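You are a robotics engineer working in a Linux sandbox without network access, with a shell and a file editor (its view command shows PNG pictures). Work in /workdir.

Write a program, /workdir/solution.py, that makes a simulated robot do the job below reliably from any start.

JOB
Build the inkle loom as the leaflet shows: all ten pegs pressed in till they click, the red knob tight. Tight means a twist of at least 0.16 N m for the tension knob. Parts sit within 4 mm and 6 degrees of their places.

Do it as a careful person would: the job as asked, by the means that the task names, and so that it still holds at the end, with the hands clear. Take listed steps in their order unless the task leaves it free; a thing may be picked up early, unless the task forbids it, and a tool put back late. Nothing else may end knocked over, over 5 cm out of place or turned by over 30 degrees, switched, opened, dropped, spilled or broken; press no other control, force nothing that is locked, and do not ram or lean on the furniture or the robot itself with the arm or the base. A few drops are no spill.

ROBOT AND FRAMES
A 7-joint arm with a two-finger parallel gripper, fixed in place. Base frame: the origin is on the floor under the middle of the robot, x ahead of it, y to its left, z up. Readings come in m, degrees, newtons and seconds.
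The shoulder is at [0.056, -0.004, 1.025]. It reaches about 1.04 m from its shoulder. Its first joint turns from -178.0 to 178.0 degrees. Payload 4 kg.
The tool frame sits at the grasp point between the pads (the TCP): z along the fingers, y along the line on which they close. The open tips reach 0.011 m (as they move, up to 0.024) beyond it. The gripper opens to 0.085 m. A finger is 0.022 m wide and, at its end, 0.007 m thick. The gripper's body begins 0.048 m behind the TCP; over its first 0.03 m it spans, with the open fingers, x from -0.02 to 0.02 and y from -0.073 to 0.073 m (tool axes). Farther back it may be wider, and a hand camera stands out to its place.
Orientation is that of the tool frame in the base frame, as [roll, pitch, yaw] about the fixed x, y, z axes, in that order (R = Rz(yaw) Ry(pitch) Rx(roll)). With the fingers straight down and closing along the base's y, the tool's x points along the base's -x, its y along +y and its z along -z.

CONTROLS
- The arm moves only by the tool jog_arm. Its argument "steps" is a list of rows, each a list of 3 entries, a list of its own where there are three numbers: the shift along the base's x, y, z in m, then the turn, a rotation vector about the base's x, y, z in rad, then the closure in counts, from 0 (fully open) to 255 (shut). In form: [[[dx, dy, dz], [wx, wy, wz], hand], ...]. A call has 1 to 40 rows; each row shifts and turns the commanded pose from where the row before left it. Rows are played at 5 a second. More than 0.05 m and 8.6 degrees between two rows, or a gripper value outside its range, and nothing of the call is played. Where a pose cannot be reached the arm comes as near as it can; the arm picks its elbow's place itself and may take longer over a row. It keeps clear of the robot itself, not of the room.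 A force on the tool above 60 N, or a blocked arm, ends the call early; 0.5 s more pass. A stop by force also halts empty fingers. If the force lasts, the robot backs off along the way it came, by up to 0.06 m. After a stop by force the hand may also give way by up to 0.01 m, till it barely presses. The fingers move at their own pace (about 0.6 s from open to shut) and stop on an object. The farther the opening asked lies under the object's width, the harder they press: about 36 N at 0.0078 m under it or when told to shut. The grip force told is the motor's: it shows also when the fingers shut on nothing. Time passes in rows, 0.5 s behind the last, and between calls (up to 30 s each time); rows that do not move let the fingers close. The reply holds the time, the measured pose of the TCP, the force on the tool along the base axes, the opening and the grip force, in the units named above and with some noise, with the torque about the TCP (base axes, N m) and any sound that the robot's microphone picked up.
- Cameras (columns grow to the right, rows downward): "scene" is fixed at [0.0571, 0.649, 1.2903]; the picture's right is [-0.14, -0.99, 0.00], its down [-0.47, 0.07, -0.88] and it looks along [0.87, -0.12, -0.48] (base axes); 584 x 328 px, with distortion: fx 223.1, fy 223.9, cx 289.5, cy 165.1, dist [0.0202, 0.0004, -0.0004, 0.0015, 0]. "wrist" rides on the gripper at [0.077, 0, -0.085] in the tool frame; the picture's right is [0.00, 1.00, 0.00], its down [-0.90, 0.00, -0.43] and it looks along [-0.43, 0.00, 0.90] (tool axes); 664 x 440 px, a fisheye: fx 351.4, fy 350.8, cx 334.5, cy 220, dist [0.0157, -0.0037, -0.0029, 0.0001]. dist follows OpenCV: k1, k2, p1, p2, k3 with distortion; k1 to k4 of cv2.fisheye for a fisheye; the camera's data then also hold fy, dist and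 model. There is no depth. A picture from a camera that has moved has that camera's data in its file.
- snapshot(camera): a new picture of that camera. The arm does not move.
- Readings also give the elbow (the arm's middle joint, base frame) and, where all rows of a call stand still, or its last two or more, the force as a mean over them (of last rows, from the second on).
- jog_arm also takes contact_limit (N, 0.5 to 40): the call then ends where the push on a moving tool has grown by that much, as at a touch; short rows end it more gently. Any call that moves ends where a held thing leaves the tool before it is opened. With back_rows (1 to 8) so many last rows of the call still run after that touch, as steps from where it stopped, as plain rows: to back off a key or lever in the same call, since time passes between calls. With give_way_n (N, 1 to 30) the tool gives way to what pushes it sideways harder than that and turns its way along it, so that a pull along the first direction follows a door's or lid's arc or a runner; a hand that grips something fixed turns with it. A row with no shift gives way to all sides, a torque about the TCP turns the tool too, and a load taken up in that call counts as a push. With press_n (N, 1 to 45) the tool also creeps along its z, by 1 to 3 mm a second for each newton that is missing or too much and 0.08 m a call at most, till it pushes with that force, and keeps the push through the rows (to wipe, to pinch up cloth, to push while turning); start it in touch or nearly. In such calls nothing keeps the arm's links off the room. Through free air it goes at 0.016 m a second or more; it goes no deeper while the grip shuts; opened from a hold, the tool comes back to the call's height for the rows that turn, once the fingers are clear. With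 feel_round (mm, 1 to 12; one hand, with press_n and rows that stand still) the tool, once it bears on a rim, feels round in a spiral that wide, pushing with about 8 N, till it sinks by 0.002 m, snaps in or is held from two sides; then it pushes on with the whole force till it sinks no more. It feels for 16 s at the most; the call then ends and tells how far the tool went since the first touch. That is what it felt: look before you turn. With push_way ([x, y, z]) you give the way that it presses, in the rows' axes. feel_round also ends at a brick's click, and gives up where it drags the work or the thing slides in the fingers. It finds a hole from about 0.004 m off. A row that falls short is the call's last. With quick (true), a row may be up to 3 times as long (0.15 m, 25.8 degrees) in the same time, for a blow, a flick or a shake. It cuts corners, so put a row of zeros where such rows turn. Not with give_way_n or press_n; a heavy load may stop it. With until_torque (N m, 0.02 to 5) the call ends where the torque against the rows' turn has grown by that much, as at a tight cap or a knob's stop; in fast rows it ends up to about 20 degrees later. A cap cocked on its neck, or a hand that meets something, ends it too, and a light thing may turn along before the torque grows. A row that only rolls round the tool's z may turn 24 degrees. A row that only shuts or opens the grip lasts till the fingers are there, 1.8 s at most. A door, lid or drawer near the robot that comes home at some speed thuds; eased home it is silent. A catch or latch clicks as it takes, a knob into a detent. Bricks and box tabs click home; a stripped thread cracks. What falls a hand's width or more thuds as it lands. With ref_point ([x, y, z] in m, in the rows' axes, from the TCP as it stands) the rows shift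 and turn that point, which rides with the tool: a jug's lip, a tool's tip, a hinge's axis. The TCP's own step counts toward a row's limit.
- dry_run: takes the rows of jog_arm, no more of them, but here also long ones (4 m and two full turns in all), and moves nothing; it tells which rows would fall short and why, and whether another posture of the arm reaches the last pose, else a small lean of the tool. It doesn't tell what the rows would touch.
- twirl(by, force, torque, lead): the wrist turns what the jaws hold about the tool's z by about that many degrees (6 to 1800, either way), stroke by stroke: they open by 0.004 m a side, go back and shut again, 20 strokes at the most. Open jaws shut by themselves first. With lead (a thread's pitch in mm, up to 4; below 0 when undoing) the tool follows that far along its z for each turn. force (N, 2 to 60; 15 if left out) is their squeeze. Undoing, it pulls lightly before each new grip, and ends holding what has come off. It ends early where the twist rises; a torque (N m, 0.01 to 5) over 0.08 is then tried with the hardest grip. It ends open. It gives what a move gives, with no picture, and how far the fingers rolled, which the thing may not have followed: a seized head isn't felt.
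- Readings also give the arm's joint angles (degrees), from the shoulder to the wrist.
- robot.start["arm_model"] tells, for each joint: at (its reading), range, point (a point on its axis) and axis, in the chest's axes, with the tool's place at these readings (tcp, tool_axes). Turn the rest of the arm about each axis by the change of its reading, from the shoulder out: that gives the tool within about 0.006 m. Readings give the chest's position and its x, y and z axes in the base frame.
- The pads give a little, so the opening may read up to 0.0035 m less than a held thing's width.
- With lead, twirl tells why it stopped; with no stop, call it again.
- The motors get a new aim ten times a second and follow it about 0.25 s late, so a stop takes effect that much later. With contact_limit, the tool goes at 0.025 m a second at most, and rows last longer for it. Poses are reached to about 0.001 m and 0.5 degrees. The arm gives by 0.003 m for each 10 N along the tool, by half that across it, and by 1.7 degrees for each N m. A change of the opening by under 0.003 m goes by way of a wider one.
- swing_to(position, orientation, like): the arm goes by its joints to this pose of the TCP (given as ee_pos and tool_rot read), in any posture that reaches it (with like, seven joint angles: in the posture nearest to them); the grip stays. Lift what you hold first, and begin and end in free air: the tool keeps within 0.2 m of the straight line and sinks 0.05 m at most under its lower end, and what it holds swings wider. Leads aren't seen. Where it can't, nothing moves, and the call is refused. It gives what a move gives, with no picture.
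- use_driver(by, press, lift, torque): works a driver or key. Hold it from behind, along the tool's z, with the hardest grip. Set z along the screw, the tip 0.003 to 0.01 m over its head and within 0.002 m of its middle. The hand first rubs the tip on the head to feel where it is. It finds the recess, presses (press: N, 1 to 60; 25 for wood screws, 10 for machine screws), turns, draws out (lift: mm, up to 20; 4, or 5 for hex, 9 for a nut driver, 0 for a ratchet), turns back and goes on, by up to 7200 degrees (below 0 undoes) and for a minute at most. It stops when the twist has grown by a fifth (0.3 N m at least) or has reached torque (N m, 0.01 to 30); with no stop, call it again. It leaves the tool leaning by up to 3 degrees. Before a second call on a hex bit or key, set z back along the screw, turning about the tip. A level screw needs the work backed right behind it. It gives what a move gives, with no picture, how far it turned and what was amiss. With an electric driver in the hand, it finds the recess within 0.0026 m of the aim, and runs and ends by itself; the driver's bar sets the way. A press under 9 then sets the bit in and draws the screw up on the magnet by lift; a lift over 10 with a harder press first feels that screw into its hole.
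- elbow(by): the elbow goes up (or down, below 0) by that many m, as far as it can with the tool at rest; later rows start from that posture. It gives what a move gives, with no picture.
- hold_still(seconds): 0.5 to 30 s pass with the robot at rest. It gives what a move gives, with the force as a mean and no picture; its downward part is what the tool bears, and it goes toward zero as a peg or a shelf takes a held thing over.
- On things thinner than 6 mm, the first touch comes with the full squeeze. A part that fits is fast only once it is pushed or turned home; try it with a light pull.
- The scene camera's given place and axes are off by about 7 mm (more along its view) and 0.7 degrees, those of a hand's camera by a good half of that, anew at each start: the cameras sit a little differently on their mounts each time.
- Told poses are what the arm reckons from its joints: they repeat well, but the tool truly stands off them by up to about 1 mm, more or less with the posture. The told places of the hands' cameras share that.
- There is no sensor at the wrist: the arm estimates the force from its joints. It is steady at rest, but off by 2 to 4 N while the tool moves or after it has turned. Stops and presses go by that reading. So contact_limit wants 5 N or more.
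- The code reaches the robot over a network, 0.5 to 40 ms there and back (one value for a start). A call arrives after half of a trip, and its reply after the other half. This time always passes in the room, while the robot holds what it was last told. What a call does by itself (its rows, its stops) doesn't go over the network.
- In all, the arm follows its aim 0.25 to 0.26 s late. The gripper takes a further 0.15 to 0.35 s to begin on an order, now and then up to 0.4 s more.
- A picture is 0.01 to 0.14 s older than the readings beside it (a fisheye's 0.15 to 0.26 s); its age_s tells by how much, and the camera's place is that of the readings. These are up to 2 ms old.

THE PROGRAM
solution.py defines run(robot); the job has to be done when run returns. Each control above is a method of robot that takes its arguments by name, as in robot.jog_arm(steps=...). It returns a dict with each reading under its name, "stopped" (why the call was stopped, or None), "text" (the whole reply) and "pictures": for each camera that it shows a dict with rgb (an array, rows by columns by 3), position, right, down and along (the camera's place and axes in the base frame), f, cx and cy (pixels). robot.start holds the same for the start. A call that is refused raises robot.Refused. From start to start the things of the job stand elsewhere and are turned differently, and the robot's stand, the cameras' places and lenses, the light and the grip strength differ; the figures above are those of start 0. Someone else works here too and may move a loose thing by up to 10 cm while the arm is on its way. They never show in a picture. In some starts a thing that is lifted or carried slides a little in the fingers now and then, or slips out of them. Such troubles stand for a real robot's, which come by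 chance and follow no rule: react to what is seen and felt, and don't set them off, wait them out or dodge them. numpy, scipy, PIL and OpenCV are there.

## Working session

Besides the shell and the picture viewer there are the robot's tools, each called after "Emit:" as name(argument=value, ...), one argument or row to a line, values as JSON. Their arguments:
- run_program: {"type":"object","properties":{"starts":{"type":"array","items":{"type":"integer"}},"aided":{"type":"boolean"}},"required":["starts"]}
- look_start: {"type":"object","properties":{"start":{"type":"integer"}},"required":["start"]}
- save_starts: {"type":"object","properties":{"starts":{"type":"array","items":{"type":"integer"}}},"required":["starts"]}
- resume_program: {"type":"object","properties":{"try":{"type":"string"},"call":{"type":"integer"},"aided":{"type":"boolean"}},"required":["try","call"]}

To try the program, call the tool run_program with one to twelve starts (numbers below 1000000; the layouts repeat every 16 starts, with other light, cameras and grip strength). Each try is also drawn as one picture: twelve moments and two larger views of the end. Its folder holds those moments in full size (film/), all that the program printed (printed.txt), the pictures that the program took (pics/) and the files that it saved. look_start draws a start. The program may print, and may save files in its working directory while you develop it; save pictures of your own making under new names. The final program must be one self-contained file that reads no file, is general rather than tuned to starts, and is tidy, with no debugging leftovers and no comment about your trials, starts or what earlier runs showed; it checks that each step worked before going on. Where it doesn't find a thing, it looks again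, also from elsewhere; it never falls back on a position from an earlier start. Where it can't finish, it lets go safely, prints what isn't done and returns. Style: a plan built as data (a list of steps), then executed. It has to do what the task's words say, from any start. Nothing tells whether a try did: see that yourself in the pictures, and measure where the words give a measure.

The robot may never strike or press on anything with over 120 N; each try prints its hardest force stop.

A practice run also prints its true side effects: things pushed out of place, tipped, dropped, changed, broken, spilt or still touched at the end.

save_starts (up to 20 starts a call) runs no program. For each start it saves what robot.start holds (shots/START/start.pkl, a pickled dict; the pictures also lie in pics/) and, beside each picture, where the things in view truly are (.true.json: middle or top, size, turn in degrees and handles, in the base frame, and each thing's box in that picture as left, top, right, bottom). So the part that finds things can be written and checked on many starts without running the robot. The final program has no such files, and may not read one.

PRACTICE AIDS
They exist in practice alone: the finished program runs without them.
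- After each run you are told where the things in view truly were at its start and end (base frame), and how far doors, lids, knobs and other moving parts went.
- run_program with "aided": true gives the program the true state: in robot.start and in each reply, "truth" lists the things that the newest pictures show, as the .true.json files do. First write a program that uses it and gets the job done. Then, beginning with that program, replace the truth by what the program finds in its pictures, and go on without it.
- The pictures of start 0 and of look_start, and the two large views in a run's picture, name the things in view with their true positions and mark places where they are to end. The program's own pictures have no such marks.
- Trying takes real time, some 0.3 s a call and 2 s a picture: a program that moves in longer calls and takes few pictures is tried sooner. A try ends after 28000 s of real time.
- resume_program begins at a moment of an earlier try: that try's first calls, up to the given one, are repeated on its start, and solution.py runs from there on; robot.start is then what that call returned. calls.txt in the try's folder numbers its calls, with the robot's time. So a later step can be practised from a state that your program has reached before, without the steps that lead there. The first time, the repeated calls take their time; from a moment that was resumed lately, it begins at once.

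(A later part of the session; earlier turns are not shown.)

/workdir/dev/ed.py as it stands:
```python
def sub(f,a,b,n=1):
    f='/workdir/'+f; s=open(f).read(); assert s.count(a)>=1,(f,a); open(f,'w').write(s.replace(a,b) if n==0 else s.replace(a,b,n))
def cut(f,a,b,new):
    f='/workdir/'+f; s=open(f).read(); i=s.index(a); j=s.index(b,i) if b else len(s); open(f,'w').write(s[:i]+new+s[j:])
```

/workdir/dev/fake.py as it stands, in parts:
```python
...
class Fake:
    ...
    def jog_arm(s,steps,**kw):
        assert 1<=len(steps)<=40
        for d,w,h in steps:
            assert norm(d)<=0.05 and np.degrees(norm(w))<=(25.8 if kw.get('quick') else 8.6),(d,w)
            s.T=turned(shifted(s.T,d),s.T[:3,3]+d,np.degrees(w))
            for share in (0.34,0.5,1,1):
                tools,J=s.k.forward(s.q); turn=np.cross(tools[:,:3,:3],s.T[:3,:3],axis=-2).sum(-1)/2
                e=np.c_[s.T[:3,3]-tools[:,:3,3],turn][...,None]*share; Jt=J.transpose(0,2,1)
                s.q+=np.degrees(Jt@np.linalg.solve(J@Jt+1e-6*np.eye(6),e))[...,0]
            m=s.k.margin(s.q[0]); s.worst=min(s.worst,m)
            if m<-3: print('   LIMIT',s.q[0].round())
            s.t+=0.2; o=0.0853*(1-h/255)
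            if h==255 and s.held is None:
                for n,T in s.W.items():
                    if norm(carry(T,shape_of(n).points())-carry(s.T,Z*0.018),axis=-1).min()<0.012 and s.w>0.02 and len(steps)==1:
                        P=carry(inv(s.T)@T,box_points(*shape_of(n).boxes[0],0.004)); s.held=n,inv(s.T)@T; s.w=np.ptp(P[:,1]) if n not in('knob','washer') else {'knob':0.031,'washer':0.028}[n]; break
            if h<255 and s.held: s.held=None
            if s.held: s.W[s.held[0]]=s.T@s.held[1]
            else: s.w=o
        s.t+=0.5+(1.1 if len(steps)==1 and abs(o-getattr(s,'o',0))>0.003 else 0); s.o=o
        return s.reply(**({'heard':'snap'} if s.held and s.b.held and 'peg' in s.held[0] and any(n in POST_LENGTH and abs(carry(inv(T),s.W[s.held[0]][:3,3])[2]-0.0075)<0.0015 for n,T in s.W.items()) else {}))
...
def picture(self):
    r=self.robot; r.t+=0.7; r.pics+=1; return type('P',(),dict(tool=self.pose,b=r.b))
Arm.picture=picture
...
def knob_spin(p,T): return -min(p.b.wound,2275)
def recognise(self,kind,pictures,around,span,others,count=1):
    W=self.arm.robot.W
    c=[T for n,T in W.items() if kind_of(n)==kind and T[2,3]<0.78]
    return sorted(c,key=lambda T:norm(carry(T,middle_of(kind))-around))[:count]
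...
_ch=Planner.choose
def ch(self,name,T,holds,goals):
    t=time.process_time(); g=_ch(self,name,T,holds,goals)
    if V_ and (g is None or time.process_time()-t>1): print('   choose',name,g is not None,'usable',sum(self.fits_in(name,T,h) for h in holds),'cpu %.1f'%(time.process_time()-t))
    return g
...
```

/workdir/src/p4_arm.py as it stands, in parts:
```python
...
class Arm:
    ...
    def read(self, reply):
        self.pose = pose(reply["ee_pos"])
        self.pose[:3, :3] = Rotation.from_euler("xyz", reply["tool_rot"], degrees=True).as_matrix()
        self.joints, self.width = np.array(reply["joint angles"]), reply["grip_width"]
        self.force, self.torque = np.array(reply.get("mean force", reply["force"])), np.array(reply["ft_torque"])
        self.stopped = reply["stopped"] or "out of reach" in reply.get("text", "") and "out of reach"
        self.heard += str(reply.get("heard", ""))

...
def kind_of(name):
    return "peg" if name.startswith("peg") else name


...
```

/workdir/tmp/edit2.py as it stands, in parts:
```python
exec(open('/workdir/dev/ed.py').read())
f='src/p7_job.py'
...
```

```bash
cd /workdir; python3 - <<'EOF'
exec(open('/workdir/dev/ed.py').read())
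f='dev/fake.py'
sub(f,'def recognise(self,kind,pictures,around,span,others,count=1):','def recognise(self,name,pictures,around,span,count=1,anyhow=False):\n    kind=kind_of(name)')
sub(f,'def ch(self,name,T,holds,goals):\n    t=time.process_time(); g=_ch(self,name,T,holds,goals)','def ch(self,name,T,holds,goals,*a):\n    t=time.process_time(); g=_ch(self,name,T,holds,goals,*a)')
sub(f,"dict(tool=self.pose,b=r.b)","dict(tool=self.pose,b=r.b,width=self.width)")
sub(f,"{'knob':0.031,'washer':0.028}","{'knob':0.031,'washer':0.026}")
EOF
(timeout 560 python3 dev/fake.py 0 1 2 3 4 5 6 7 > tmp/f1.txt 2>&1 &  timeout 560 python3 dev/fake.py 8 9 10 11 12 13 14 15 > tmp/f2.txt 2>&1; wait); cat tmp/f1.txt tmp/f2.txt | cut -c1-200
```

```text
wind the knob down: the fingers did not get round the knob
   LIMIT [  6.  74. -63.  11.  51.  99.  78.]
wind the knob down: the fingers did not get round the knob
   LIMIT [  6.  74. -63.  11.  50.  99.  78.]
wind the knob down: the fingers did not get round the knob
   LIMIT [  6.  74. -62.  11.  50.  99.  78.]
wind the knob down: the fingers did not get round the knob
   LIMIT [  6.  74. -61.  11.  49.  99.  78.]
wind the knob down: the fingers did not get round the knob
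FAILED 0 wind the knob down
0 sim 290 [39, 27, 20, 48] pics 54 swings 0 lays 1 drags 0 margin -3 cpu 11
wind the knob down: the fingers did not get round the knob
wind the knob down: the fingers did not get round the knob
wind the knob down: the fingers did not get round the knob
wind the knob down: the fingers did not get round the knob
wind the knob down: the fingers did not get round the knob
FAILED 1 wind the knob down
1 sim 242 [37, 24, 21, 24] pics 45 swings 0 lays 0 drags 0 margin 13 cpu 7
wind the knob down: the fingers did not get round the knob
wind the knob down: the fingers did not get round the knob
wind the knob down: the fingers did not get round the knob
wind the knob down: the fingers did not get round the knob
wind the knob down: the fingers did not get round the knob
FAILED 2 wind the knob down
2 sim 239 [34, 25, 20, 24] pics 45 swings 0 lays 0 drags 0 margin 16 cpu 6
wind the knob down: the fingers did not get round the knob
wind the knob down: the fingers did not get round the knob
wind the knob down: the fingers did not get round the knob
wind the knob down: the fingers did not get round the knob
wind the knob down: the fingers did not get round the knob
FAILED 3 wind the knob down
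3 sim 238 [35, 23, 21, 24] pics 45 swings 0 lays 0 drags 0 margin 13 cpu 7
wind the knob down: the fingers did not get round the knob
wind the knob down: the fingers did not get round the knob
wind the knob down: the fingers did not get round the knob
wind the knob down: the fingers did not get round the knob
wind the knob down: the fingers did not get round the knob
FAILED 4 wind the knob down
4 sim 243 [37, 24, 21, 27] pics 45 swings 0 lays 0 drags 0 margin 6 cpu 7
wind the knob down: the fingers did not get round the knob
wind the knob down: the fingers did not get round the knob
wind the knob down: the fingers did not get round the knob
wind the knob down: the fingers did not get round the knob
wind the knob down: the fingers did not get round the knob
FAILED 5 wind the knob down
5 sim 247 [37, 24, 20, 25] pics 45 swings 1 lays 0 drags 0 margin 17 cpu 7
wind the knob down: the fingers did not get round the knob
   LIMIT [  7.  73. -41.   9.  30.  98.  80.]
wind the knob down: the fingers did not get round the knob
   LIMIT [  7.  73. -41.   9.  30.  98.  80.]
wind the knob down: the fingers did not get round the knob
   LIMIT [  7.  73. -42.   9.  30.  98.  80.]
wind the knob down: the fingers did not get round the knob
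   LIMIT [  7.  73. -42.   9.  31.  98.  80.]
wind the knob down: the fingers did not get round the knob
FAILED 6 wind the knob down
6 sim 267 [34, 22, 20, 24] pics 51 swings 0 lays 0 drags 0 margin -5 cpu 5
wind the knob down: the fingers did not get round the knob
wind the knob down: the fingers did not get round the knob
wind the knob down: the fingers did not get round the knob
wind the knob down: the fingers did not get round the knob
wind the knob down: the fingers did not get round the knob
FAILED 7 wind the knob down
7 sim 267 [35, 26, 21, 45] pics 49 swings 1 lays 1 drags 0 margin 7 cpu 12
wind the knob down: the fingers did not get round the knob
wind the knob down: the fingers did not get round the knob
wind the knob down: the fingers did not get round the knob
wind the knob down: the fingers did not get round the knob
wind the knob down: the fingers did not get round the knob
FAILED 8 wind the knob down
8 sim 236 [34, 23, 21, 24] pics 45 swings 0 lays 0 drags 0 margin 10 cpu 7
wind the knob down: the fingers did not get round the knob
wind the knob down: the fingers did not get round the knob
wind the knob down: the fingers did not get round the knob
wind the knob down: the fingers did not get round the knob
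wind the knob down: the fingers did not get round the knob
FAILED 9 wind the knob down
9 sim 293 [37, 25, 21, 43] pics 55 swings 0 lays 1 drags 0 margin 1 cpu 9
wind the knob down: the fingers did not get round the knob
wind the knob down: the fingers did not get round the knob
wind the knob down: the fingers did not get round the knob
wind the knob down: the fingers did not get round the knob
wind the knob down: the fingers did not get round the knob
FAILED 10 wind the knob down
10 sim 306 [34, 23, 19, 55] pics 57 swings 1 lays 1 drags 0 margin 6 cpu 10
wind the knob down: the fingers did not get round the knob
wind the knob down: the fingers did not get round the knob
wind the knob down: the fingers did not get round the knob
wind the knob down: the fingers did not get round the knob
wind the knob down: the fingers did not get round the knob
FAILED 11 wind the knob down
11 sim 276 [37, 28, 21, 24] pics 51 swings 0 lays 0 drags 0 margin 0 cpu 6
wind the knob down: the fingers did not get round the knob
wind the knob down: the fingers did not get round the knob
wind the knob down: the fingers did not get round the knob
wind the knob down: the fingers did not get round the knob
wind the knob down: the fingers did not get round the knob
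FAILED 12 wind the knob down
12 sim 247 [37, 36, 21, 23] pics 47 swings 1 lays 0 drags 0 margin 1 cpu 7
wind the knob down: the fingers did not get round the knob
wind the knob down: the fingers did not get round the knob
wind the knob down: the fingers did not get round the knob
wind the knob down: the fingers did not get round the knob
wind the knob down: the fingers did not get round the knob
FAILED 13 wind the knob down
13 sim 241 [37, 25, 20, 24] pics 45 swings 0 lays 0 drags 0 margin 9 cpu 6
wind the knob down: the fingers did not get round the knob
wind the knob down: the fingers did not get round the knob
wind the knob down: the fingers did not get round the knob
wind the knob down: the fingers did not get round the knob
wind the knob down: the fingers did not get round the knob
FAILED 14 wind the knob down
14 sim 248 [37, 24, 22, 24] pics 48 swings 0 lays 0 drags 0 margin 2 cpu 7
wind the knob down: the fingers did not get round the knob
   LIMIT [  7.  73. -45.   9.  34.  99.  80.]
wind the knob down: the fingers did not get round the knob
   LIMIT [  7.  73. -45.   9.  34.  99.  80.]
wind the knob down: the fingers did not get round the knob
   LIMIT [  7.  73. -46.   9.  34.  99.  80.]
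wind the knob down: the fingers did not get round the knob
   LIMIT [  7.  73. -46.   9.  34.  99.  80.]
wind the knob down: the fingers did not get round the knob
FAILED 15 wind the knob down
15 sim 271 [37, 23, 20, 24] pics 51 swings 0 lays 0 drags 0 margin -5 cpu 6
```

```bash
cd /workdir && cp -r src tmp/src_bak_039 && ls && wc -l src/* && cat dev/fake.py
```

```text
dev
pics
runs
shots
solution.py
src
start0
tmp
   15 src/p0_head.py
  153 src/p1_geom.py
  183 src/p2_parts.py
  267 src/p3_vision.py
  221 src/p4_arm.py
  244 src/p5_scout.py
  177 src/p6_plan.py
  406 src/p7_job.py
 1666 total
"""Kinematic stand-in for the robot with perfect sight: tests the planner on all layouts."""
import sys,glob,json,pickle,time
sys.path.insert(0,'/workdir/dev')
for f in sorted(glob.glob('/workdir/src/p*.py')): exec(compile(open(f).read(),f,'exec'))
np.set_printoptions(precision=3,suppress=True,linewidth=200)
U=np.array([1,-1,0])/2**.5; V=np.array([1,1,0])/2**.5
uvz=lambda x: np.array([x@U,x@V,x[2]])
NAMES={'tension block':'block','brass washer':'washer','tension knob':'knob'}
def layout(s,rng=None):
    d=json.load(open('/workdir/shots/%d/pics/000_scene.true.json'%s))['things']
    b=np.array([t for t in d if t['name']=='brass washer'][0]['centre'])-0.01*U+0.15*V; b[2]=0.785
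    base=pose(b,Z*-45); W={}
    for t in d:
        n=NAMES.get(t['name'],t['name'])
        if n not in REST_HEIGHT: continue
        T=pose(t['centre'],Z*t['yaw'])
        if t['tilt']>2:
            c=carry(inv(base),T[:3,3]); ax=U if c[1]<-0.2 else V
            if n=='tall post': ax=T[:3,0]*np.sign(T[:3,0]@V)
            T=turned(T,T[:3,3],ax*t['tilt'])
        off={'block':(0,-0.030,0)}.get(n,middle_of(n))
        W[n]=T@pose(-np.array(off))
    for i in range(10): W['peg %d'%i]=base@pose((-0.222-0.042*(i%5),-0.140+0.13*(i//5)+0.0295,-0.022))
    if rng is not None:
        room=Room(); room.base=base; room.lay_out(base@pose((0,-0.05,-0.034))); room.loose=W; room.note_cradles()
        n=rng.choice(['block','knob','short post','medium post','tall post'])
        for k in range(200):
            c=carry(W[n],middle_of(n))+np.r_[rng.uniform(-0.07,0.07,2),0]; c[2]=0.751+REST_HEIGHT[n]
            T=pose(c,Z*(np.degrees(np.arctan2(W[n][1,0],W[n][0,0]))+rng.uniform(-40,40)))@pose(-middle_of(n))
            if room.gap([T],shape_of(n).points(),n,'mat','table')>0.015 and carry(inv(base),c)[1]>-0.21: W[n]=T; break
    return base,W
class Fake:
    class Refused(Exception): pass
    def __init__(s,start,rng=None):
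        s.start=pickle.load(open('/workdir/shots/%d/start.pkl'%start,'rb')); s.k=Kinematics(s.start)
        s.q=np.array([s.start['joint angles']],float); s.T=s.k.forward(s.q)[0][0]; s.t=0; s.w=0.085; s.base,s.W=layout(start,rng); s.held=None; s.pics=0; s.swings=0; s.worst=99; s.b=None; s.drags=0;s.lays=0
    def reply(s,**k):
        return dict(ee_pos=s.T[:3,3].copy(),tool_rot=Rotation.from_matrix(s.T[:3,:3]).as_euler('xyz',degrees=True),grip_width=s.w,force=[0,0,0],ft_torque=[0,0,0],stopped=None,**{'joint angles':s.q[0]},**k)
    def jog_arm(s,steps,**kw):
        assert 1<=len(steps)<=40
        for d,w,h in steps:
            assert norm(d)<=0.05 and np.degrees(norm(w))<=(25.8 if kw.get('quick') else 8.6),(d,w)
            s.T=turned(shifted(s.T,d),s.T[:3,3]+d,np.degrees(w))
            for share in (0.34,0.5,1,1):
                tools,J=s.k.forward(s.q); turn=np.cross(tools[:,:3,:3],s.T[:3,:3],axis=-2).sum(-1)/2
                e=np.c_[s.T[:3,3]-tools[:,:3,3],turn][...,None]*share; Jt=J.transpose(0,2,1)
                s.q+=np.degrees(Jt@np.linalg.solve(J@Jt+1e-6*np.eye(6),e))[...,0]
            m=s.k.margin(s.q[0]); s.worst=min(s.worst,m)
            if m<-3: print('   LIMIT',s.q[0].round())
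            s.t+=0.2; o=0.0853*(1-h/255)
            if h==255 and s.held is None:
                for n,T in s.W.items():
                    if norm(carry(T,shape_of(n).points())-carry(s.T,Z*0.018),axis=-1).min()<0.012 and s.w>0.02 and len(steps)==1:
                        P=carry(inv(s.T)@T,box_points(*shape_of(n).boxes[0],0.004)); s.held=n,inv(s.T)@T; s.w=np.ptp(P[:,1]) if n not in('knob','washer') else {'knob':0.031,'washer':0.026}[n]; break
            if h<255 and s.held: s.held=None
            if s.held: s.W[s.held[0]]=s.T@s.held[1]
            else: s.w=o
        s.t+=0.5+(1.1 if len(steps)==1 and abs(o-getattr(s,'o',0))>0.003 else 0); s.o=o
        return s.reply(**({'heard':'snap'} if s.held and s.b.held and 'peg' in s.held[0] and any(n in POST_LENGTH and abs(carry(inv(T),s.W[s.held[0]][:3,3])[2]-0.0075)<0.0015 for n,T in s.W.items()) else {}))
    def swing_to(s,position,orientation,like):
        s.T=pose(position); s.T[:3,:3]=Rotation.from_euler('xyz',orientation,degrees=True).as_matrix()
        q=np.array([like]); path=s.k.forward(np.linspace(s.q[0],q[0],20))[0]
        P=path[:,:3,3]; d=unit(P[-1]-P[0]); dev=norm((P-P[0])-np.outer(((P-P[0])@d).clip(0,norm(P[-1]-P[0])),d),axis=-1).max()
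        if V_: print('   swing',s.q[0].round(),q[0].round(),'dev %.2f sink %.2f'%(dev,min(P[0,2],P[-1,2])-P[:,2].min()))
        s.t+=np.abs(q-s.q).max()/20+1; s.q=q; s.swings+=1; return s.reply()
def picture(self):
    r=self.robot; r.t+=0.7; r.pics+=1; return type('P',(),dict(tool=self.pose,b=r.b,width=self.width))
Arm.picture=picture
def glimpse(self):
    r=self.arm.robot; self.pilot.look(r.base[:3,3]-0.08*V,0.47,ahead=15); return r.base
Scout.glimpse_base=glimpse
def fit(shape,start,*a,**k): return Fit(start,1,100)
def knob_spin(p,T): return -min(p.b.wound,2275)
def recognise(self,name,pictures,around,span,count=1,anyhow=False):
    kind=kind_of(name)
    W=self.arm.robot.W
    c=[T for n,T in W.items() if kind_of(n)==kind and T[2,3]<0.78]
    return sorted(c,key=lambda T:norm(carry(T,middle_of(kind))-around))[:count]
Scout.recognise=recognise
_drag=Builder.drag
def drag(self,name):
    _drag(self,name); r=self.arm.robot; r.drags+=1; T=r.W[name]; L=POST_LENGTH.get(name,0)
    ends=carry(T,[(0,0,0),(0,L,0)]); i=norm(ends-r.k.shoulder,axis=-1).argmin(); a=ends[i]-0.10*self.arm.outward(ends[i]); d=unit((ends[1-i]-a)*(1,1,0)) if L else Y
    a[2]=0.751+REST_HEIGHT[kind_of(name)]
    r.W[name]=frame(a+d*L*i,Z,np.cross(d*(1-2*i),Z))
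Builder.drag=drag
_pick=Builder.pick
def pick(self,name,hold,path):
    if V_: print('   pick',name,'tilt',round(180-tilt_of(hold.tool)),'w',hold.width,'cost',round(hold.cost),'len',len(path),'t',round(self.arm.robot.t))
    _pick(self,name,hold,path)
Builder.pick=pick
_fp=Planner.free_places
def fp(self,name,holds):
    t=time.process_time(); g=_fp(self,name,holds)
    if V_: print('   free',name,len(g),'cpu %.1f'%(time.process_time()-t))
    return g
Planner.free_places=fp
_ch=Planner.choose
def ch(self,name,T,holds,goals,*a):
    t=time.process_time(); g=_ch(self,name,T,holds,goals,*a)
    if V_ and (g is None or time.process_time()-t>1): print('   choose',name,g is not None,'usable',sum(self.fits_in(name,T,h) for h in holds),'cpu %.1f'%(time.process_time()-t))
    return g
Planner.choose=ch
_lay=Builder.lay_down
def lay(self,goal):
    self.arm.robot.lays+=1
    if V_: print('   lay',carry(inv(self.room.base)@goal.pose,middle_of(self.held)),round(np.degrees(np.arctan2(goal.pose[1,0],goal.pose[0,0]))+45))
    _lay(self,goal)
Builder.lay_down=lay
_print=print
def print(*a,**k):
    if a and isinstance(a[0],str) and a[0] in('twist',) + (() if V_ else ('stroke',)): return
    _print(*a,**k)
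if __name__=='__main__':
    V_='-v' in sys.argv; R='-r' in sys.argv
    for s in [int(a) for a in sys.argv[1:] if a[0]!='-']:
        r=Fake(s%16,np.random.default_rng(s) if s>=16 else None); b=r.b=Builder(r); t0=time.process_time(); ts=[]
        for st in PLAN:
            t1=r.t
            if not attempt(b,st,r.Refused): print('FAILED',s,st.words); break
            ts.append(round(r.t-t1))
        print(s,'sim',round(r.t),ts,'pics',r.pics,'swings',r.swings,'lays',r.lays,'drags',r.drags,'margin',round(r.worst),'cpu',round(time.process_time()-t0),flush=True)
```

```bash
cd /workdir && cat src/p7_job.py
```

```text
# ---------------------------------------------------------------- the work

SEATS = {"block": pose((*STUD[:2], 0.011)), "washer": pose((*STUD[:2], 0.023)), "knob": pose((*STUD[:2], 0.032)),
         **{name: pose((x, MORTISE_Y, -MORTISE_DEPTH), X * 90) for name, x in MORTISE_X.items()}}
THREAD_PITCH = 0.00125
SEATING_TURN = 2270
STAND_OFF = 0.034
POST_LEAN = 2
WIGGLE = 0.0009
TWIST = 15


class Builder:
    def __init__(self, robot):
        self.arm, self.room = Arm(robot), Room()
        self.pilot = Pilot(self.arm, self.room)
        self.scout, self.planner = Scout(self.pilot), Planner(self.pilot)
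        self.held = self.hold = None
        self.wound = self.setbacks = 0

    def reach(self, grasp):
        self.arm.go(backed(grasp, 0.022))
        self.arm.feel(grasp)

    def pick(self, name, hold, path):
        arm, room = self.arm, self.room
        arm.opening = hold.opening
        self.pilot.travel(backed(room.loose[name] @ hold.tool, HOVER), path)
        self.scout.confirm(name)
        grasp = room.loose[name] @ hold.tool
        self.reach(grasp)
        if norm((arm.pose - grasp)[:3, 3]) < 0.003:
            arm.grip(0)
        if abs(arm.width - hold.width) > 0.003:
            self.release(hold)
            self.scout.views = []
            raise Trouble(f"the fingers did not get round the {kind_of(name)}")
        del room.loose[name]
        off = carry(inv(grasp), arm.pose[:3, 3]) * (1, 0, 1)
        self.held, self.hold = name, replace(hold, tool=hold.tool @ pose(off))
        self.pilot.load = self.planner.load(name, self.hold.tool)
        arm.go(shifted(grasp, Z * 0.06))

    def in_hand(self):
        return shape_of(self.held), self.arm.pose @ inv(self.hold.tool)

    def take_aim(self):
        """Sees how the held part sits in the fingers and where the base is, both in one picture."""
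        picture = self.arm.picture()
        self.scout.check_hold(self.held, self.hold, picture)
        self.scout.check_base(picture, self.in_hand())

    def release(self, hold):
        """Opens the fingers and draws them away."""
        self.arm.grip(hold.opening)
        self.held, self.pilot.load = None, NO_LOAD
        self.arm.go(backed(self.arm.aim, HOVER))

    def bring(self, goal):
        """Carries the held part to where it comes to a goal from."""
        tool = self.hold.tool
        self.pilot.travel(shifted(goal.pose, goal.lead) @ tool, self.planner.work_path(goal, tool))

    def lay_down(self, goal):
        name = self.held
        self.bring(goal)
        with suppress(Trouble):
            self.scout.check_hold(name, self.hold, self.arm.picture())
            self.arm.go(shifted(goal.pose, Z * 0.012) @ self.hold.tool)
        self.arm.feel(goal.pose @ self.hold.tool)
        self.room.loose[name] = self.in_hand()[1]
        self.release(self.hold)

    def drag(self, name):
        """Hooks the shut fingers behind a part that lies too far off, and pulls it nearer."""
        arm, T = self.arm, self.room.loose[name]
        points, hand = carry(T, shape_of(name).points()), hand_points(0)
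        nearest = points[norm(points - arm.kinematics.shoulder, axis=-1).argmin()]
        out = arm.outward(nearest)
        end = points[np.abs((points - nearest) @ np.cross(Z, out)) < 0.04]
        behind = end[(end @ out).argmax()]
        tip = np.r_[(behind + out * 0.015)[:2], self.room.mat[2, 3] + 0.003]
        for tilt in (20, 30, 40, 50, 58):
            hook = backed(frame(tip + Z * 0.011 * sin(tilt), out * sin(tilt) - Z * cos(tilt), out), fingertip(0))
            path = through(shifted(hook, Z * 0.06), hook, shifted(hook, -out * 0.12), shifted(hook, Z * 0.06 - out * 0.11))
            if min(map(arm.kinematics.ease, path)) > 8 and self.room.gap(path, hand, name) > 0.001:
                arm.opening = 0
                self.pilot.travel(shifted(hook, Z * 0.06), path)
                arm.feel(hook)
                arm.feel(shifted(arm.pose, Z * 0.001 - out * 0.12), 15)
                arm.go(shifted(arm.pose, Z * 0.06 + out * 0.01))
                return
        self.scout.survey()
        raise Trouble(f"the {kind_of(name)} lies where it cannot be taken")

    def fetch(self, name, goals):
        """Takes a part so that it suits one of the goals; lays it down afresh or pulls it nearer first if need be."""
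        kind, planner = kind_of(name), self.planner
        holds, fitting = holds_of(kind), fitting_holds(kind)
        usable = functools.cache(lambda place: planner.choose(name, place.pose, fitting, goals))
        for _ in range(6):
            self.scout.locate(name)
            T = self.room.loose[name]
            fit_to_use = kind == "peg" or kind in POST_LENGTH or tilt_of(T) < 12
            choice = fit_to_use and planner.choose(name, T, fitting, goals)
            if choice:
                self.pick(name, choice[0], choice[2])
                return choice[1]
            if kind in POST_LENGTH and tilt_of(T) > 135:
                self.stand_backwards(name)
            elif not (self.relay(name, holds, planner.free_places(name, min(fitting, key=cost_of)), usable)
                      or self.relay(name, holds, planner.free_places(name, min(holds, key=cost_of)))):
                self.drag(name)
        raise Trouble(f"the {kind} cannot be taken the right way round")

    def relay(self, name, holds, places, *welcome):
        """Moves a part to one of some places; tells whether there was a way."""
        choice = self.planner.choose(name, self.room.loose[name], holds, places, *welcome)
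        if choice:
            self.pick(name, choice[0], choice[2])
            self.lay_down(choice[1])
        return bool(choice)

    def stand_backwards(self, name):
        """Stands a post that lies on its face in its mortise, back to front; from there it can be turned round."""
        over, fitting = pose(turn=Y * 180), fitting_holds(name)
        goal = Goal(self.room.base @ SEATS[name] @ over, Z * 0.045)
        choice = self.planner.choose(name, self.room.loose[name], overturned(fitting), [goal])
        if choice:
            self.pick(name, choice[0], choice[2])
            self.lower(goal, MORTISE_DEPTH)
            self.room.loose[name] = self.in_hand()[1]
            self.release(self.hold)
            return
        places = self.planner.free_places(name, min(fitting, key=cost_of))
        if not self.relay(name, overturned(holds_of(name)), [replace(at, pose=at.pose @ over) for at in places]):
            self.drag(name)

    def lower(self, goal, entry):
        """Lines the held part up by sight and lowers it on to a goal; for the last entry metres it is guided."""
        arm, room = self.arm, self.room
        seat = inv(room.base) @ goal.pose
        for _ in range(3):
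            self.bring(replace(goal, pose=room.base @ seat))
            self.take_aim()
            tool = room.base @ seat @ self.hold.tool
            arm.go(shifted(tool, Z * (entry + 0.006)))
            arm.feel(shifted(tool, Z * -0.002))
            if arm.pose[2, 3] > tool[2, 3] + 0.0025:
                arm.play(still=5, press_n=12, feel_round=3, push_way=[0, 0, -1])
            if arm.pose[2, 3] < tool[2, 3] + 0.0025:
                return
            arm.go(shifted(tool, goal.lead))
        raise Trouble(f"the {self.held} will not go down into its place")

    # ---- the steps of the plan

    def find_kit(self):
        self.scout.find_base()
        self.scout.survey()

    def set_block(self):
        self.lower(self.fetch("block", [Goal(self.room.base @ SEATS["block"], Z * 0.050)]), STUD[2])
        self.release(self.hold)
        self.scout.check_seat("block", SEATS["block"])

    def set_washer(self):
        """The fingertips meet the block before the washer does; it slides the last bit down the stud by itself."""
        above = shifted(self.room.base @ SEATS["washer"], Z * 0.009)
        goal = self.fetch("washer", [Goal(above @ pose(turn=Z * spin), Z * 0.020) for spin in range(0, 360, 30)])
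        tips = carry(self.hold.tool, hand_points(self.hold.width))[:, 2].min()
        drop = 0.010 + tips
        self.lower(Goal(shifted(goal.pose, Z * -drop), goal.lead), drop + 0.001)
        self.release(self.hold)
        self.scout.check_seat("washer", SEATS["washer"])

    def set_post(self, name):
        self.lower(self.fetch(name, [Goal(self.room.base @ SEATS[name], Z * 0.045)]), MORTISE_DEPTH)
        self.release(self.hold)
        self.scout.check_seat(name, SEATS[name])

    def start_knob(self):
        """Sets the knob on the stud and gives it a quarter turn, so that the thread takes."""
        self.wound = 0
        starts = [self.room.base @ self.knob_seat() @ pose(turn=Z * spin) for spin in range(0, 360, 30)]
        self.lower(self.fetch("knob", [Goal(T, Z * 0.020, [T @ pose(turn=Z * -88)]) for T in starts]), 0)
        self.wind(88)
        self.arm.grip(self.hold.opening)
        self.wind(-44)
        self.release(self.hold)
        self.scout.check_seat("knob", self.knob_seat())

    def knob_seat(self):
        """Where the knob is on the base, to judge by how far it has been wound on."""
        return shifted(SEATS["knob"], Z * THREAD_PITCH * max(0, SEATING_TURN - self.wound) / 360)

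    def wind(self, angle):
        """Turns the hand clockwise about the stud, down its thread if it grips; tells whether nothing stopped it."""
        arm, stud = self.arm, carry(self.room.base, STUD)
        gripping, quick, start = arm.opening == 0, abs(angle) > 60, arm.aim
        lead = THREAD_PITCH / 360 * (gripping and self.wound < SEATING_TURN)
        path = [shifted(turned(start, stud, Z * -a), Z * -a * lead)
                for a in np.linspace(0, angle, int(abs(angle) / (16.1 if quick else 8.1)) + 2)[1:]]
        free = arm.play(path, quick=quick, **({"until_torque": 0.8} if gripping else {}))
        if gripping:
            self.wound += (20 - turn_between(start, arm.pose)[2]) % 360 - 20
        return free

    def reach_for_knob(self):
        """Brings the open fingers round the knob on the stud; gives the hold and how far it can turn either way."""
        T = self.room.base @ self.knob_seat()
        hold, sweep = self.planner.turning_hold(T)
        turns = [T @ pose(turn=Z * angle) @ hold.tool for angle in np.r_[0:sweep:8, sweep:-sweep - 1:-8]]
        self.arm.opening, hover = hold.opening, backed(turns[0], HOVER)
        self.pilot.travel(hover, between(hover, turns[0]) + turns)
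        self.scout.check_seat("knob", self.knob_seat())
        self.reach(self.room.base @ self.knob_seat() @ hold.tool)
        return hold, sweep

    def wind_back(self, hold, angle):
        """Turns the open hand back to an angle and looks; tells how the knob stands against the turns given it."""
        room = self.room
        self.wind(turn_between(room.base @ hold.tool, self.arm.aim)[2] - angle)
        picture = self.arm.picture()
        self.scout.check_base(picture)
        knob = fit(SHAPES["knob"], room.base @ self.knob_seat(), [picture], (0.002, 0.002, 0.0005, 0.1, 0.1, 0.1))
        self.arm.go(room.base @ self.knob_seat() @ pose(turn=Z * angle) @ hold.tool)
        return knob_spin(picture, knob.pose) + self.wound

    def stroke(self, hold, angle):
        self.arm.grip(0)
        if abs(self.arm.width - hold.width) > 0.003:
            self.release(hold)
            raise Trouble("the fingers did not get round the knob")
        self.wind(angle)
        self.arm.grip(hold.opening)

    def wind_knob_down(self):
        """Stops a turn short of the washer."""
        hold, sweep = self.reach_for_knob()
        while self.wound < SEATING_TURN - 360:
            self.wind_back(hold, sweep)
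            self.stroke(hold, min(2 * sweep, SEATING_TURN - 290 - self.wound))
        self.release(hold)

    def line_block_up(self):
        """Till the knob is tight the block can slide and turn; if it has, the fingers shut on its ends to centre it."""
        with suppress(Trouble):
            return self.scout.check_seat("block", SEATS["block"], 0.002)
        T = self.room.base @ SEATS["block"]
        holds = [hold for hold in holds_of("block") if hold.width > 0.05 and self.planner.fits_in("block", T, hold)]
        if holds:
            hold = min(holds, key=lambda hold: hold.cost + norm(turn_between(self.arm.pose, T @ hold.tool)) / 15)
            self.arm.opening, hover = hold.opening, backed(T @ hold.tool, HOVER)
            self.pilot.travel(hover, between(hover, T @ hold.tool))
            self.scout.check_base(self.arm.picture())
            self.reach(self.room.base @ SEATS["block"] @ hold.tool)
            self.arm.grip(0)
            self.release(hold)
        self.scout.check_seat("block", SEATS["block"])

    def tighten_knob(self):
        """Winds the knob home, and on in short strokes till it no longer follows the hand.

        The fully squeezed pads slip on it, or take the whole base along, only at a twist well over the one asked.
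        """
        hold, sweep = self.reach_for_knob()
        stalls, spin, lobe, most = 0, None, 360 / KNOB_LOBES, max(self.wound, SEATING_TURN) + 540
        while self.wound < most:
            half = lobe / 4 if stalls else np.clip((SEATING_TURN - 30 - self.wound) / 2, lobe / 4, sweep)
            base_before, spin_before, spin = self.room.base, spin, self.wind_back(hold, half)
            if spin_before is not None:
                slip = abs((spin - spin_before + lobe / 2) % lobe - lobe / 2)
                dragged = turn_between(base_before, self.room.base)[2] < -4
                stalls = stalls + 2 if dragged else (stalls + 1) * (slip > lobe / 4)
                print("stroke", round(self.wound), "slip", round(slip, 1), "stalls", stalls, self.arm.torque.round(2))
            if stalls >= 2:
                self.release(hold)
                return self.scout.check_seat("knob", SEATS["knob"])
            self.stroke(hold, lobe / 2 if stalls else 2 * half)
        self.release(hold)
        raise Trouble("the knob does not come tight")

    def press_peg(self, post, number):
        """The post is loose in its mortise and leans back as it is pushed, so the peg is pointed down to match."""
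        arm, room, height = self.arm, self.room, peg_holes(post)[number - 1]
        hole = SEATS[post] @ pose((0, height, POST_FACE), X * -90)
        place = room.base @ hole @ pose(turn=X * -POST_LEAN)
        goals = [Goal(T, room.base[:3, 1] * -0.045 + Z * 0.07, [T @ pose(turn=Y * way) for way in (15, -15)], abs(roll))
                 for roll in (0, 10, -10, 20, -20) for T in [place @ pose(turn=Y * roll)]]
        pegs = sorted((name for name in room.loose if kind_of(name) == "peg"),
                      key=lambda name: norm(room.loose[name][:3, 3] - place[:3, 3])) or ["peg 0"]
        goal = self.fetch(pegs[self.setbacks // 2 % len(pegs)], goals)
        seat = inv(room.base) @ goal.pose
        for rise in (0.0005, 0.0018, -0.0008):
            self.bring(replace(goal, pose=room.base @ seat))
            self.take_aim()
            arm.go(room.base @ shifted(seat, Y * -STAND_OFF) @ self.hold.tool)
            aside = self.scout.find_hole(hole, self.in_hand())
            if self.twist_in(shifted(seat, (aside, 0, rise)), height * sin(POST_LEAN)):
                self.release(self.hold)
                room.fitted[f"peg {number} of the {post}"] = hole
                return
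        raise Trouble("the peg will not click in")

    def twist_in(self, seat, give):
        """Works the peg in till it clicks; the post may give way by so much before that.

        A straight push would tip the base over. So the peg is twisted and wiggled while it creeps in, and towards
        the end the hand also bears down on it, which holds the base on the mat.
        """
        arm, base = self.arm, self.room.base

        def tool_at(depth, phase):
            wiggle = np.interp(depth, (-0.009, -0.006), (2 * WIGGLE, WIGGLE))
            peg = shifted(seat, (wiggle * cos(phase), give + depth, wiggle * sin(phase) - 0.6 * max(0, depth + 0.002)))
            return base @ peg @ pose(turn=Y * TWIST * (abs((phase + 270) % 360 - 180) / 90 - 1)) @ self.hold.tool

        outside = -1.5 * give - TENON - 0.002
        depths = np.r_[np.arange(outside, -0.0135, 0.002), -0.012, -0.0107, -0.0093, -0.0075, -0.005,
                       np.linspace(-0.003, 0.0055, 22), np.linspace(0.003, outside, 10)]
        arm.go(tool_at(outside, 0))
        arm.heard = ""
        for start, end in zip(depths, depths[1:]):
            arm.run(list(map(tool_at, np.linspace(start, end, 9)[1:], range(45, 361, 45))))
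            arm.trim()
            print("twist", round(end * 1000, 1), (arm.force @ base[:3, :3]).round(1), arm.heard)
            if "snap" in arm.heard:
                return True
        arm.go(tool_at(-STAND_OFF - give, 0))
        return False

    def stand_clear(self):
        self.pilot.look(self.room.base[:3, 3], 0.42)

    def recover(self):
        """After trouble: sees where the base is now, and lays down what the hand holds or looks for what it lost."""
        arm, room, name = self.arm, self.room, self.held
        self.setbacks += 1
        lost = name and abs(arm.width - self.hold.width) > 0.006
        if lost:
            self.release(self.hold)
        if self.scout.surveys:
            picture = self.pilot.look(room.base[:3, 3], 0.38)
            self.scout.check_base(picture, *[self.in_hand()] if self.held else [])
        if lost and name in SEATS:
            with suppress(Trouble):
                self.scout.check_seat(name, SEATS[name])
        if lost:
            self.scout.survey()
        if self.held:
            here, goals = self.in_hand()[1], self.planner.free_places(name, self.hold)
            if not goals:
                raise Trouble(f"there is no room to lay the {kind_of(name)} down")
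            self.lay_down(min(goals, key=lambda goal: goal.cost + norm(turn_between(here, goal.pose)) / 5))


@dataclass
class Step:
    """One step of the plan; if it fits a part, it is done once that part sits in its place."""
    words: str
    action: object
    arguments: tuple = ()
    part: str = None


PLAN = [
    Step("find the base and the parts", Builder.find_kit),
    Step("set the tension block over the stud", Builder.set_block, part="block"),
    Step("put the washer on the stud", Builder.set_washer, part="washer"),
    Step("start the knob on the stud", Builder.start_knob, part="knob"),
    Step("wind the knob down", Builder.wind_knob_down),
    Step("line the block up", Builder.line_block_up),
    Step("turn the knob tight", Builder.tighten_knob),
    *(Step(f"stand the {post} in its mortise", Builder.set_post, (post,), post)
      for post in ("short post", "medium post", "tall post")),
    *(Step(f"press peg {number} into the {post}", Builder.press_peg, (post, number))
      for post in ("short post", "tall post", "medium post") for number in range(1, len(peg_holes(post)) + 1)),
    Step("take the hand clear", Builder.stand_clear),
]
TRIES = 5


def attempt(builder, step, refusal):
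    """Does a step, trying again after trouble; tells whether it is done."""
    builder.setbacks = 0
    for again in range(TRIES):
        try:
            if again:
                builder.recover()
            if step.part not in builder.room.fitted:
                step.action(builder, *step.arguments)
            return True
        except (Trouble, refusal) as trouble:
            print(f"{step.words}: {trouble}")
    with suppress(Trouble, refusal):
        builder.recover()
    return False


def run(robot):
    builder = Builder(robot)
    left = list(itertools.dropwhile(lambda step: attempt(builder, step, robot.Refused), PLAN))
    print("Not done: " + "; ".join(step.words for step in left) if left else "The loom is built.")
```

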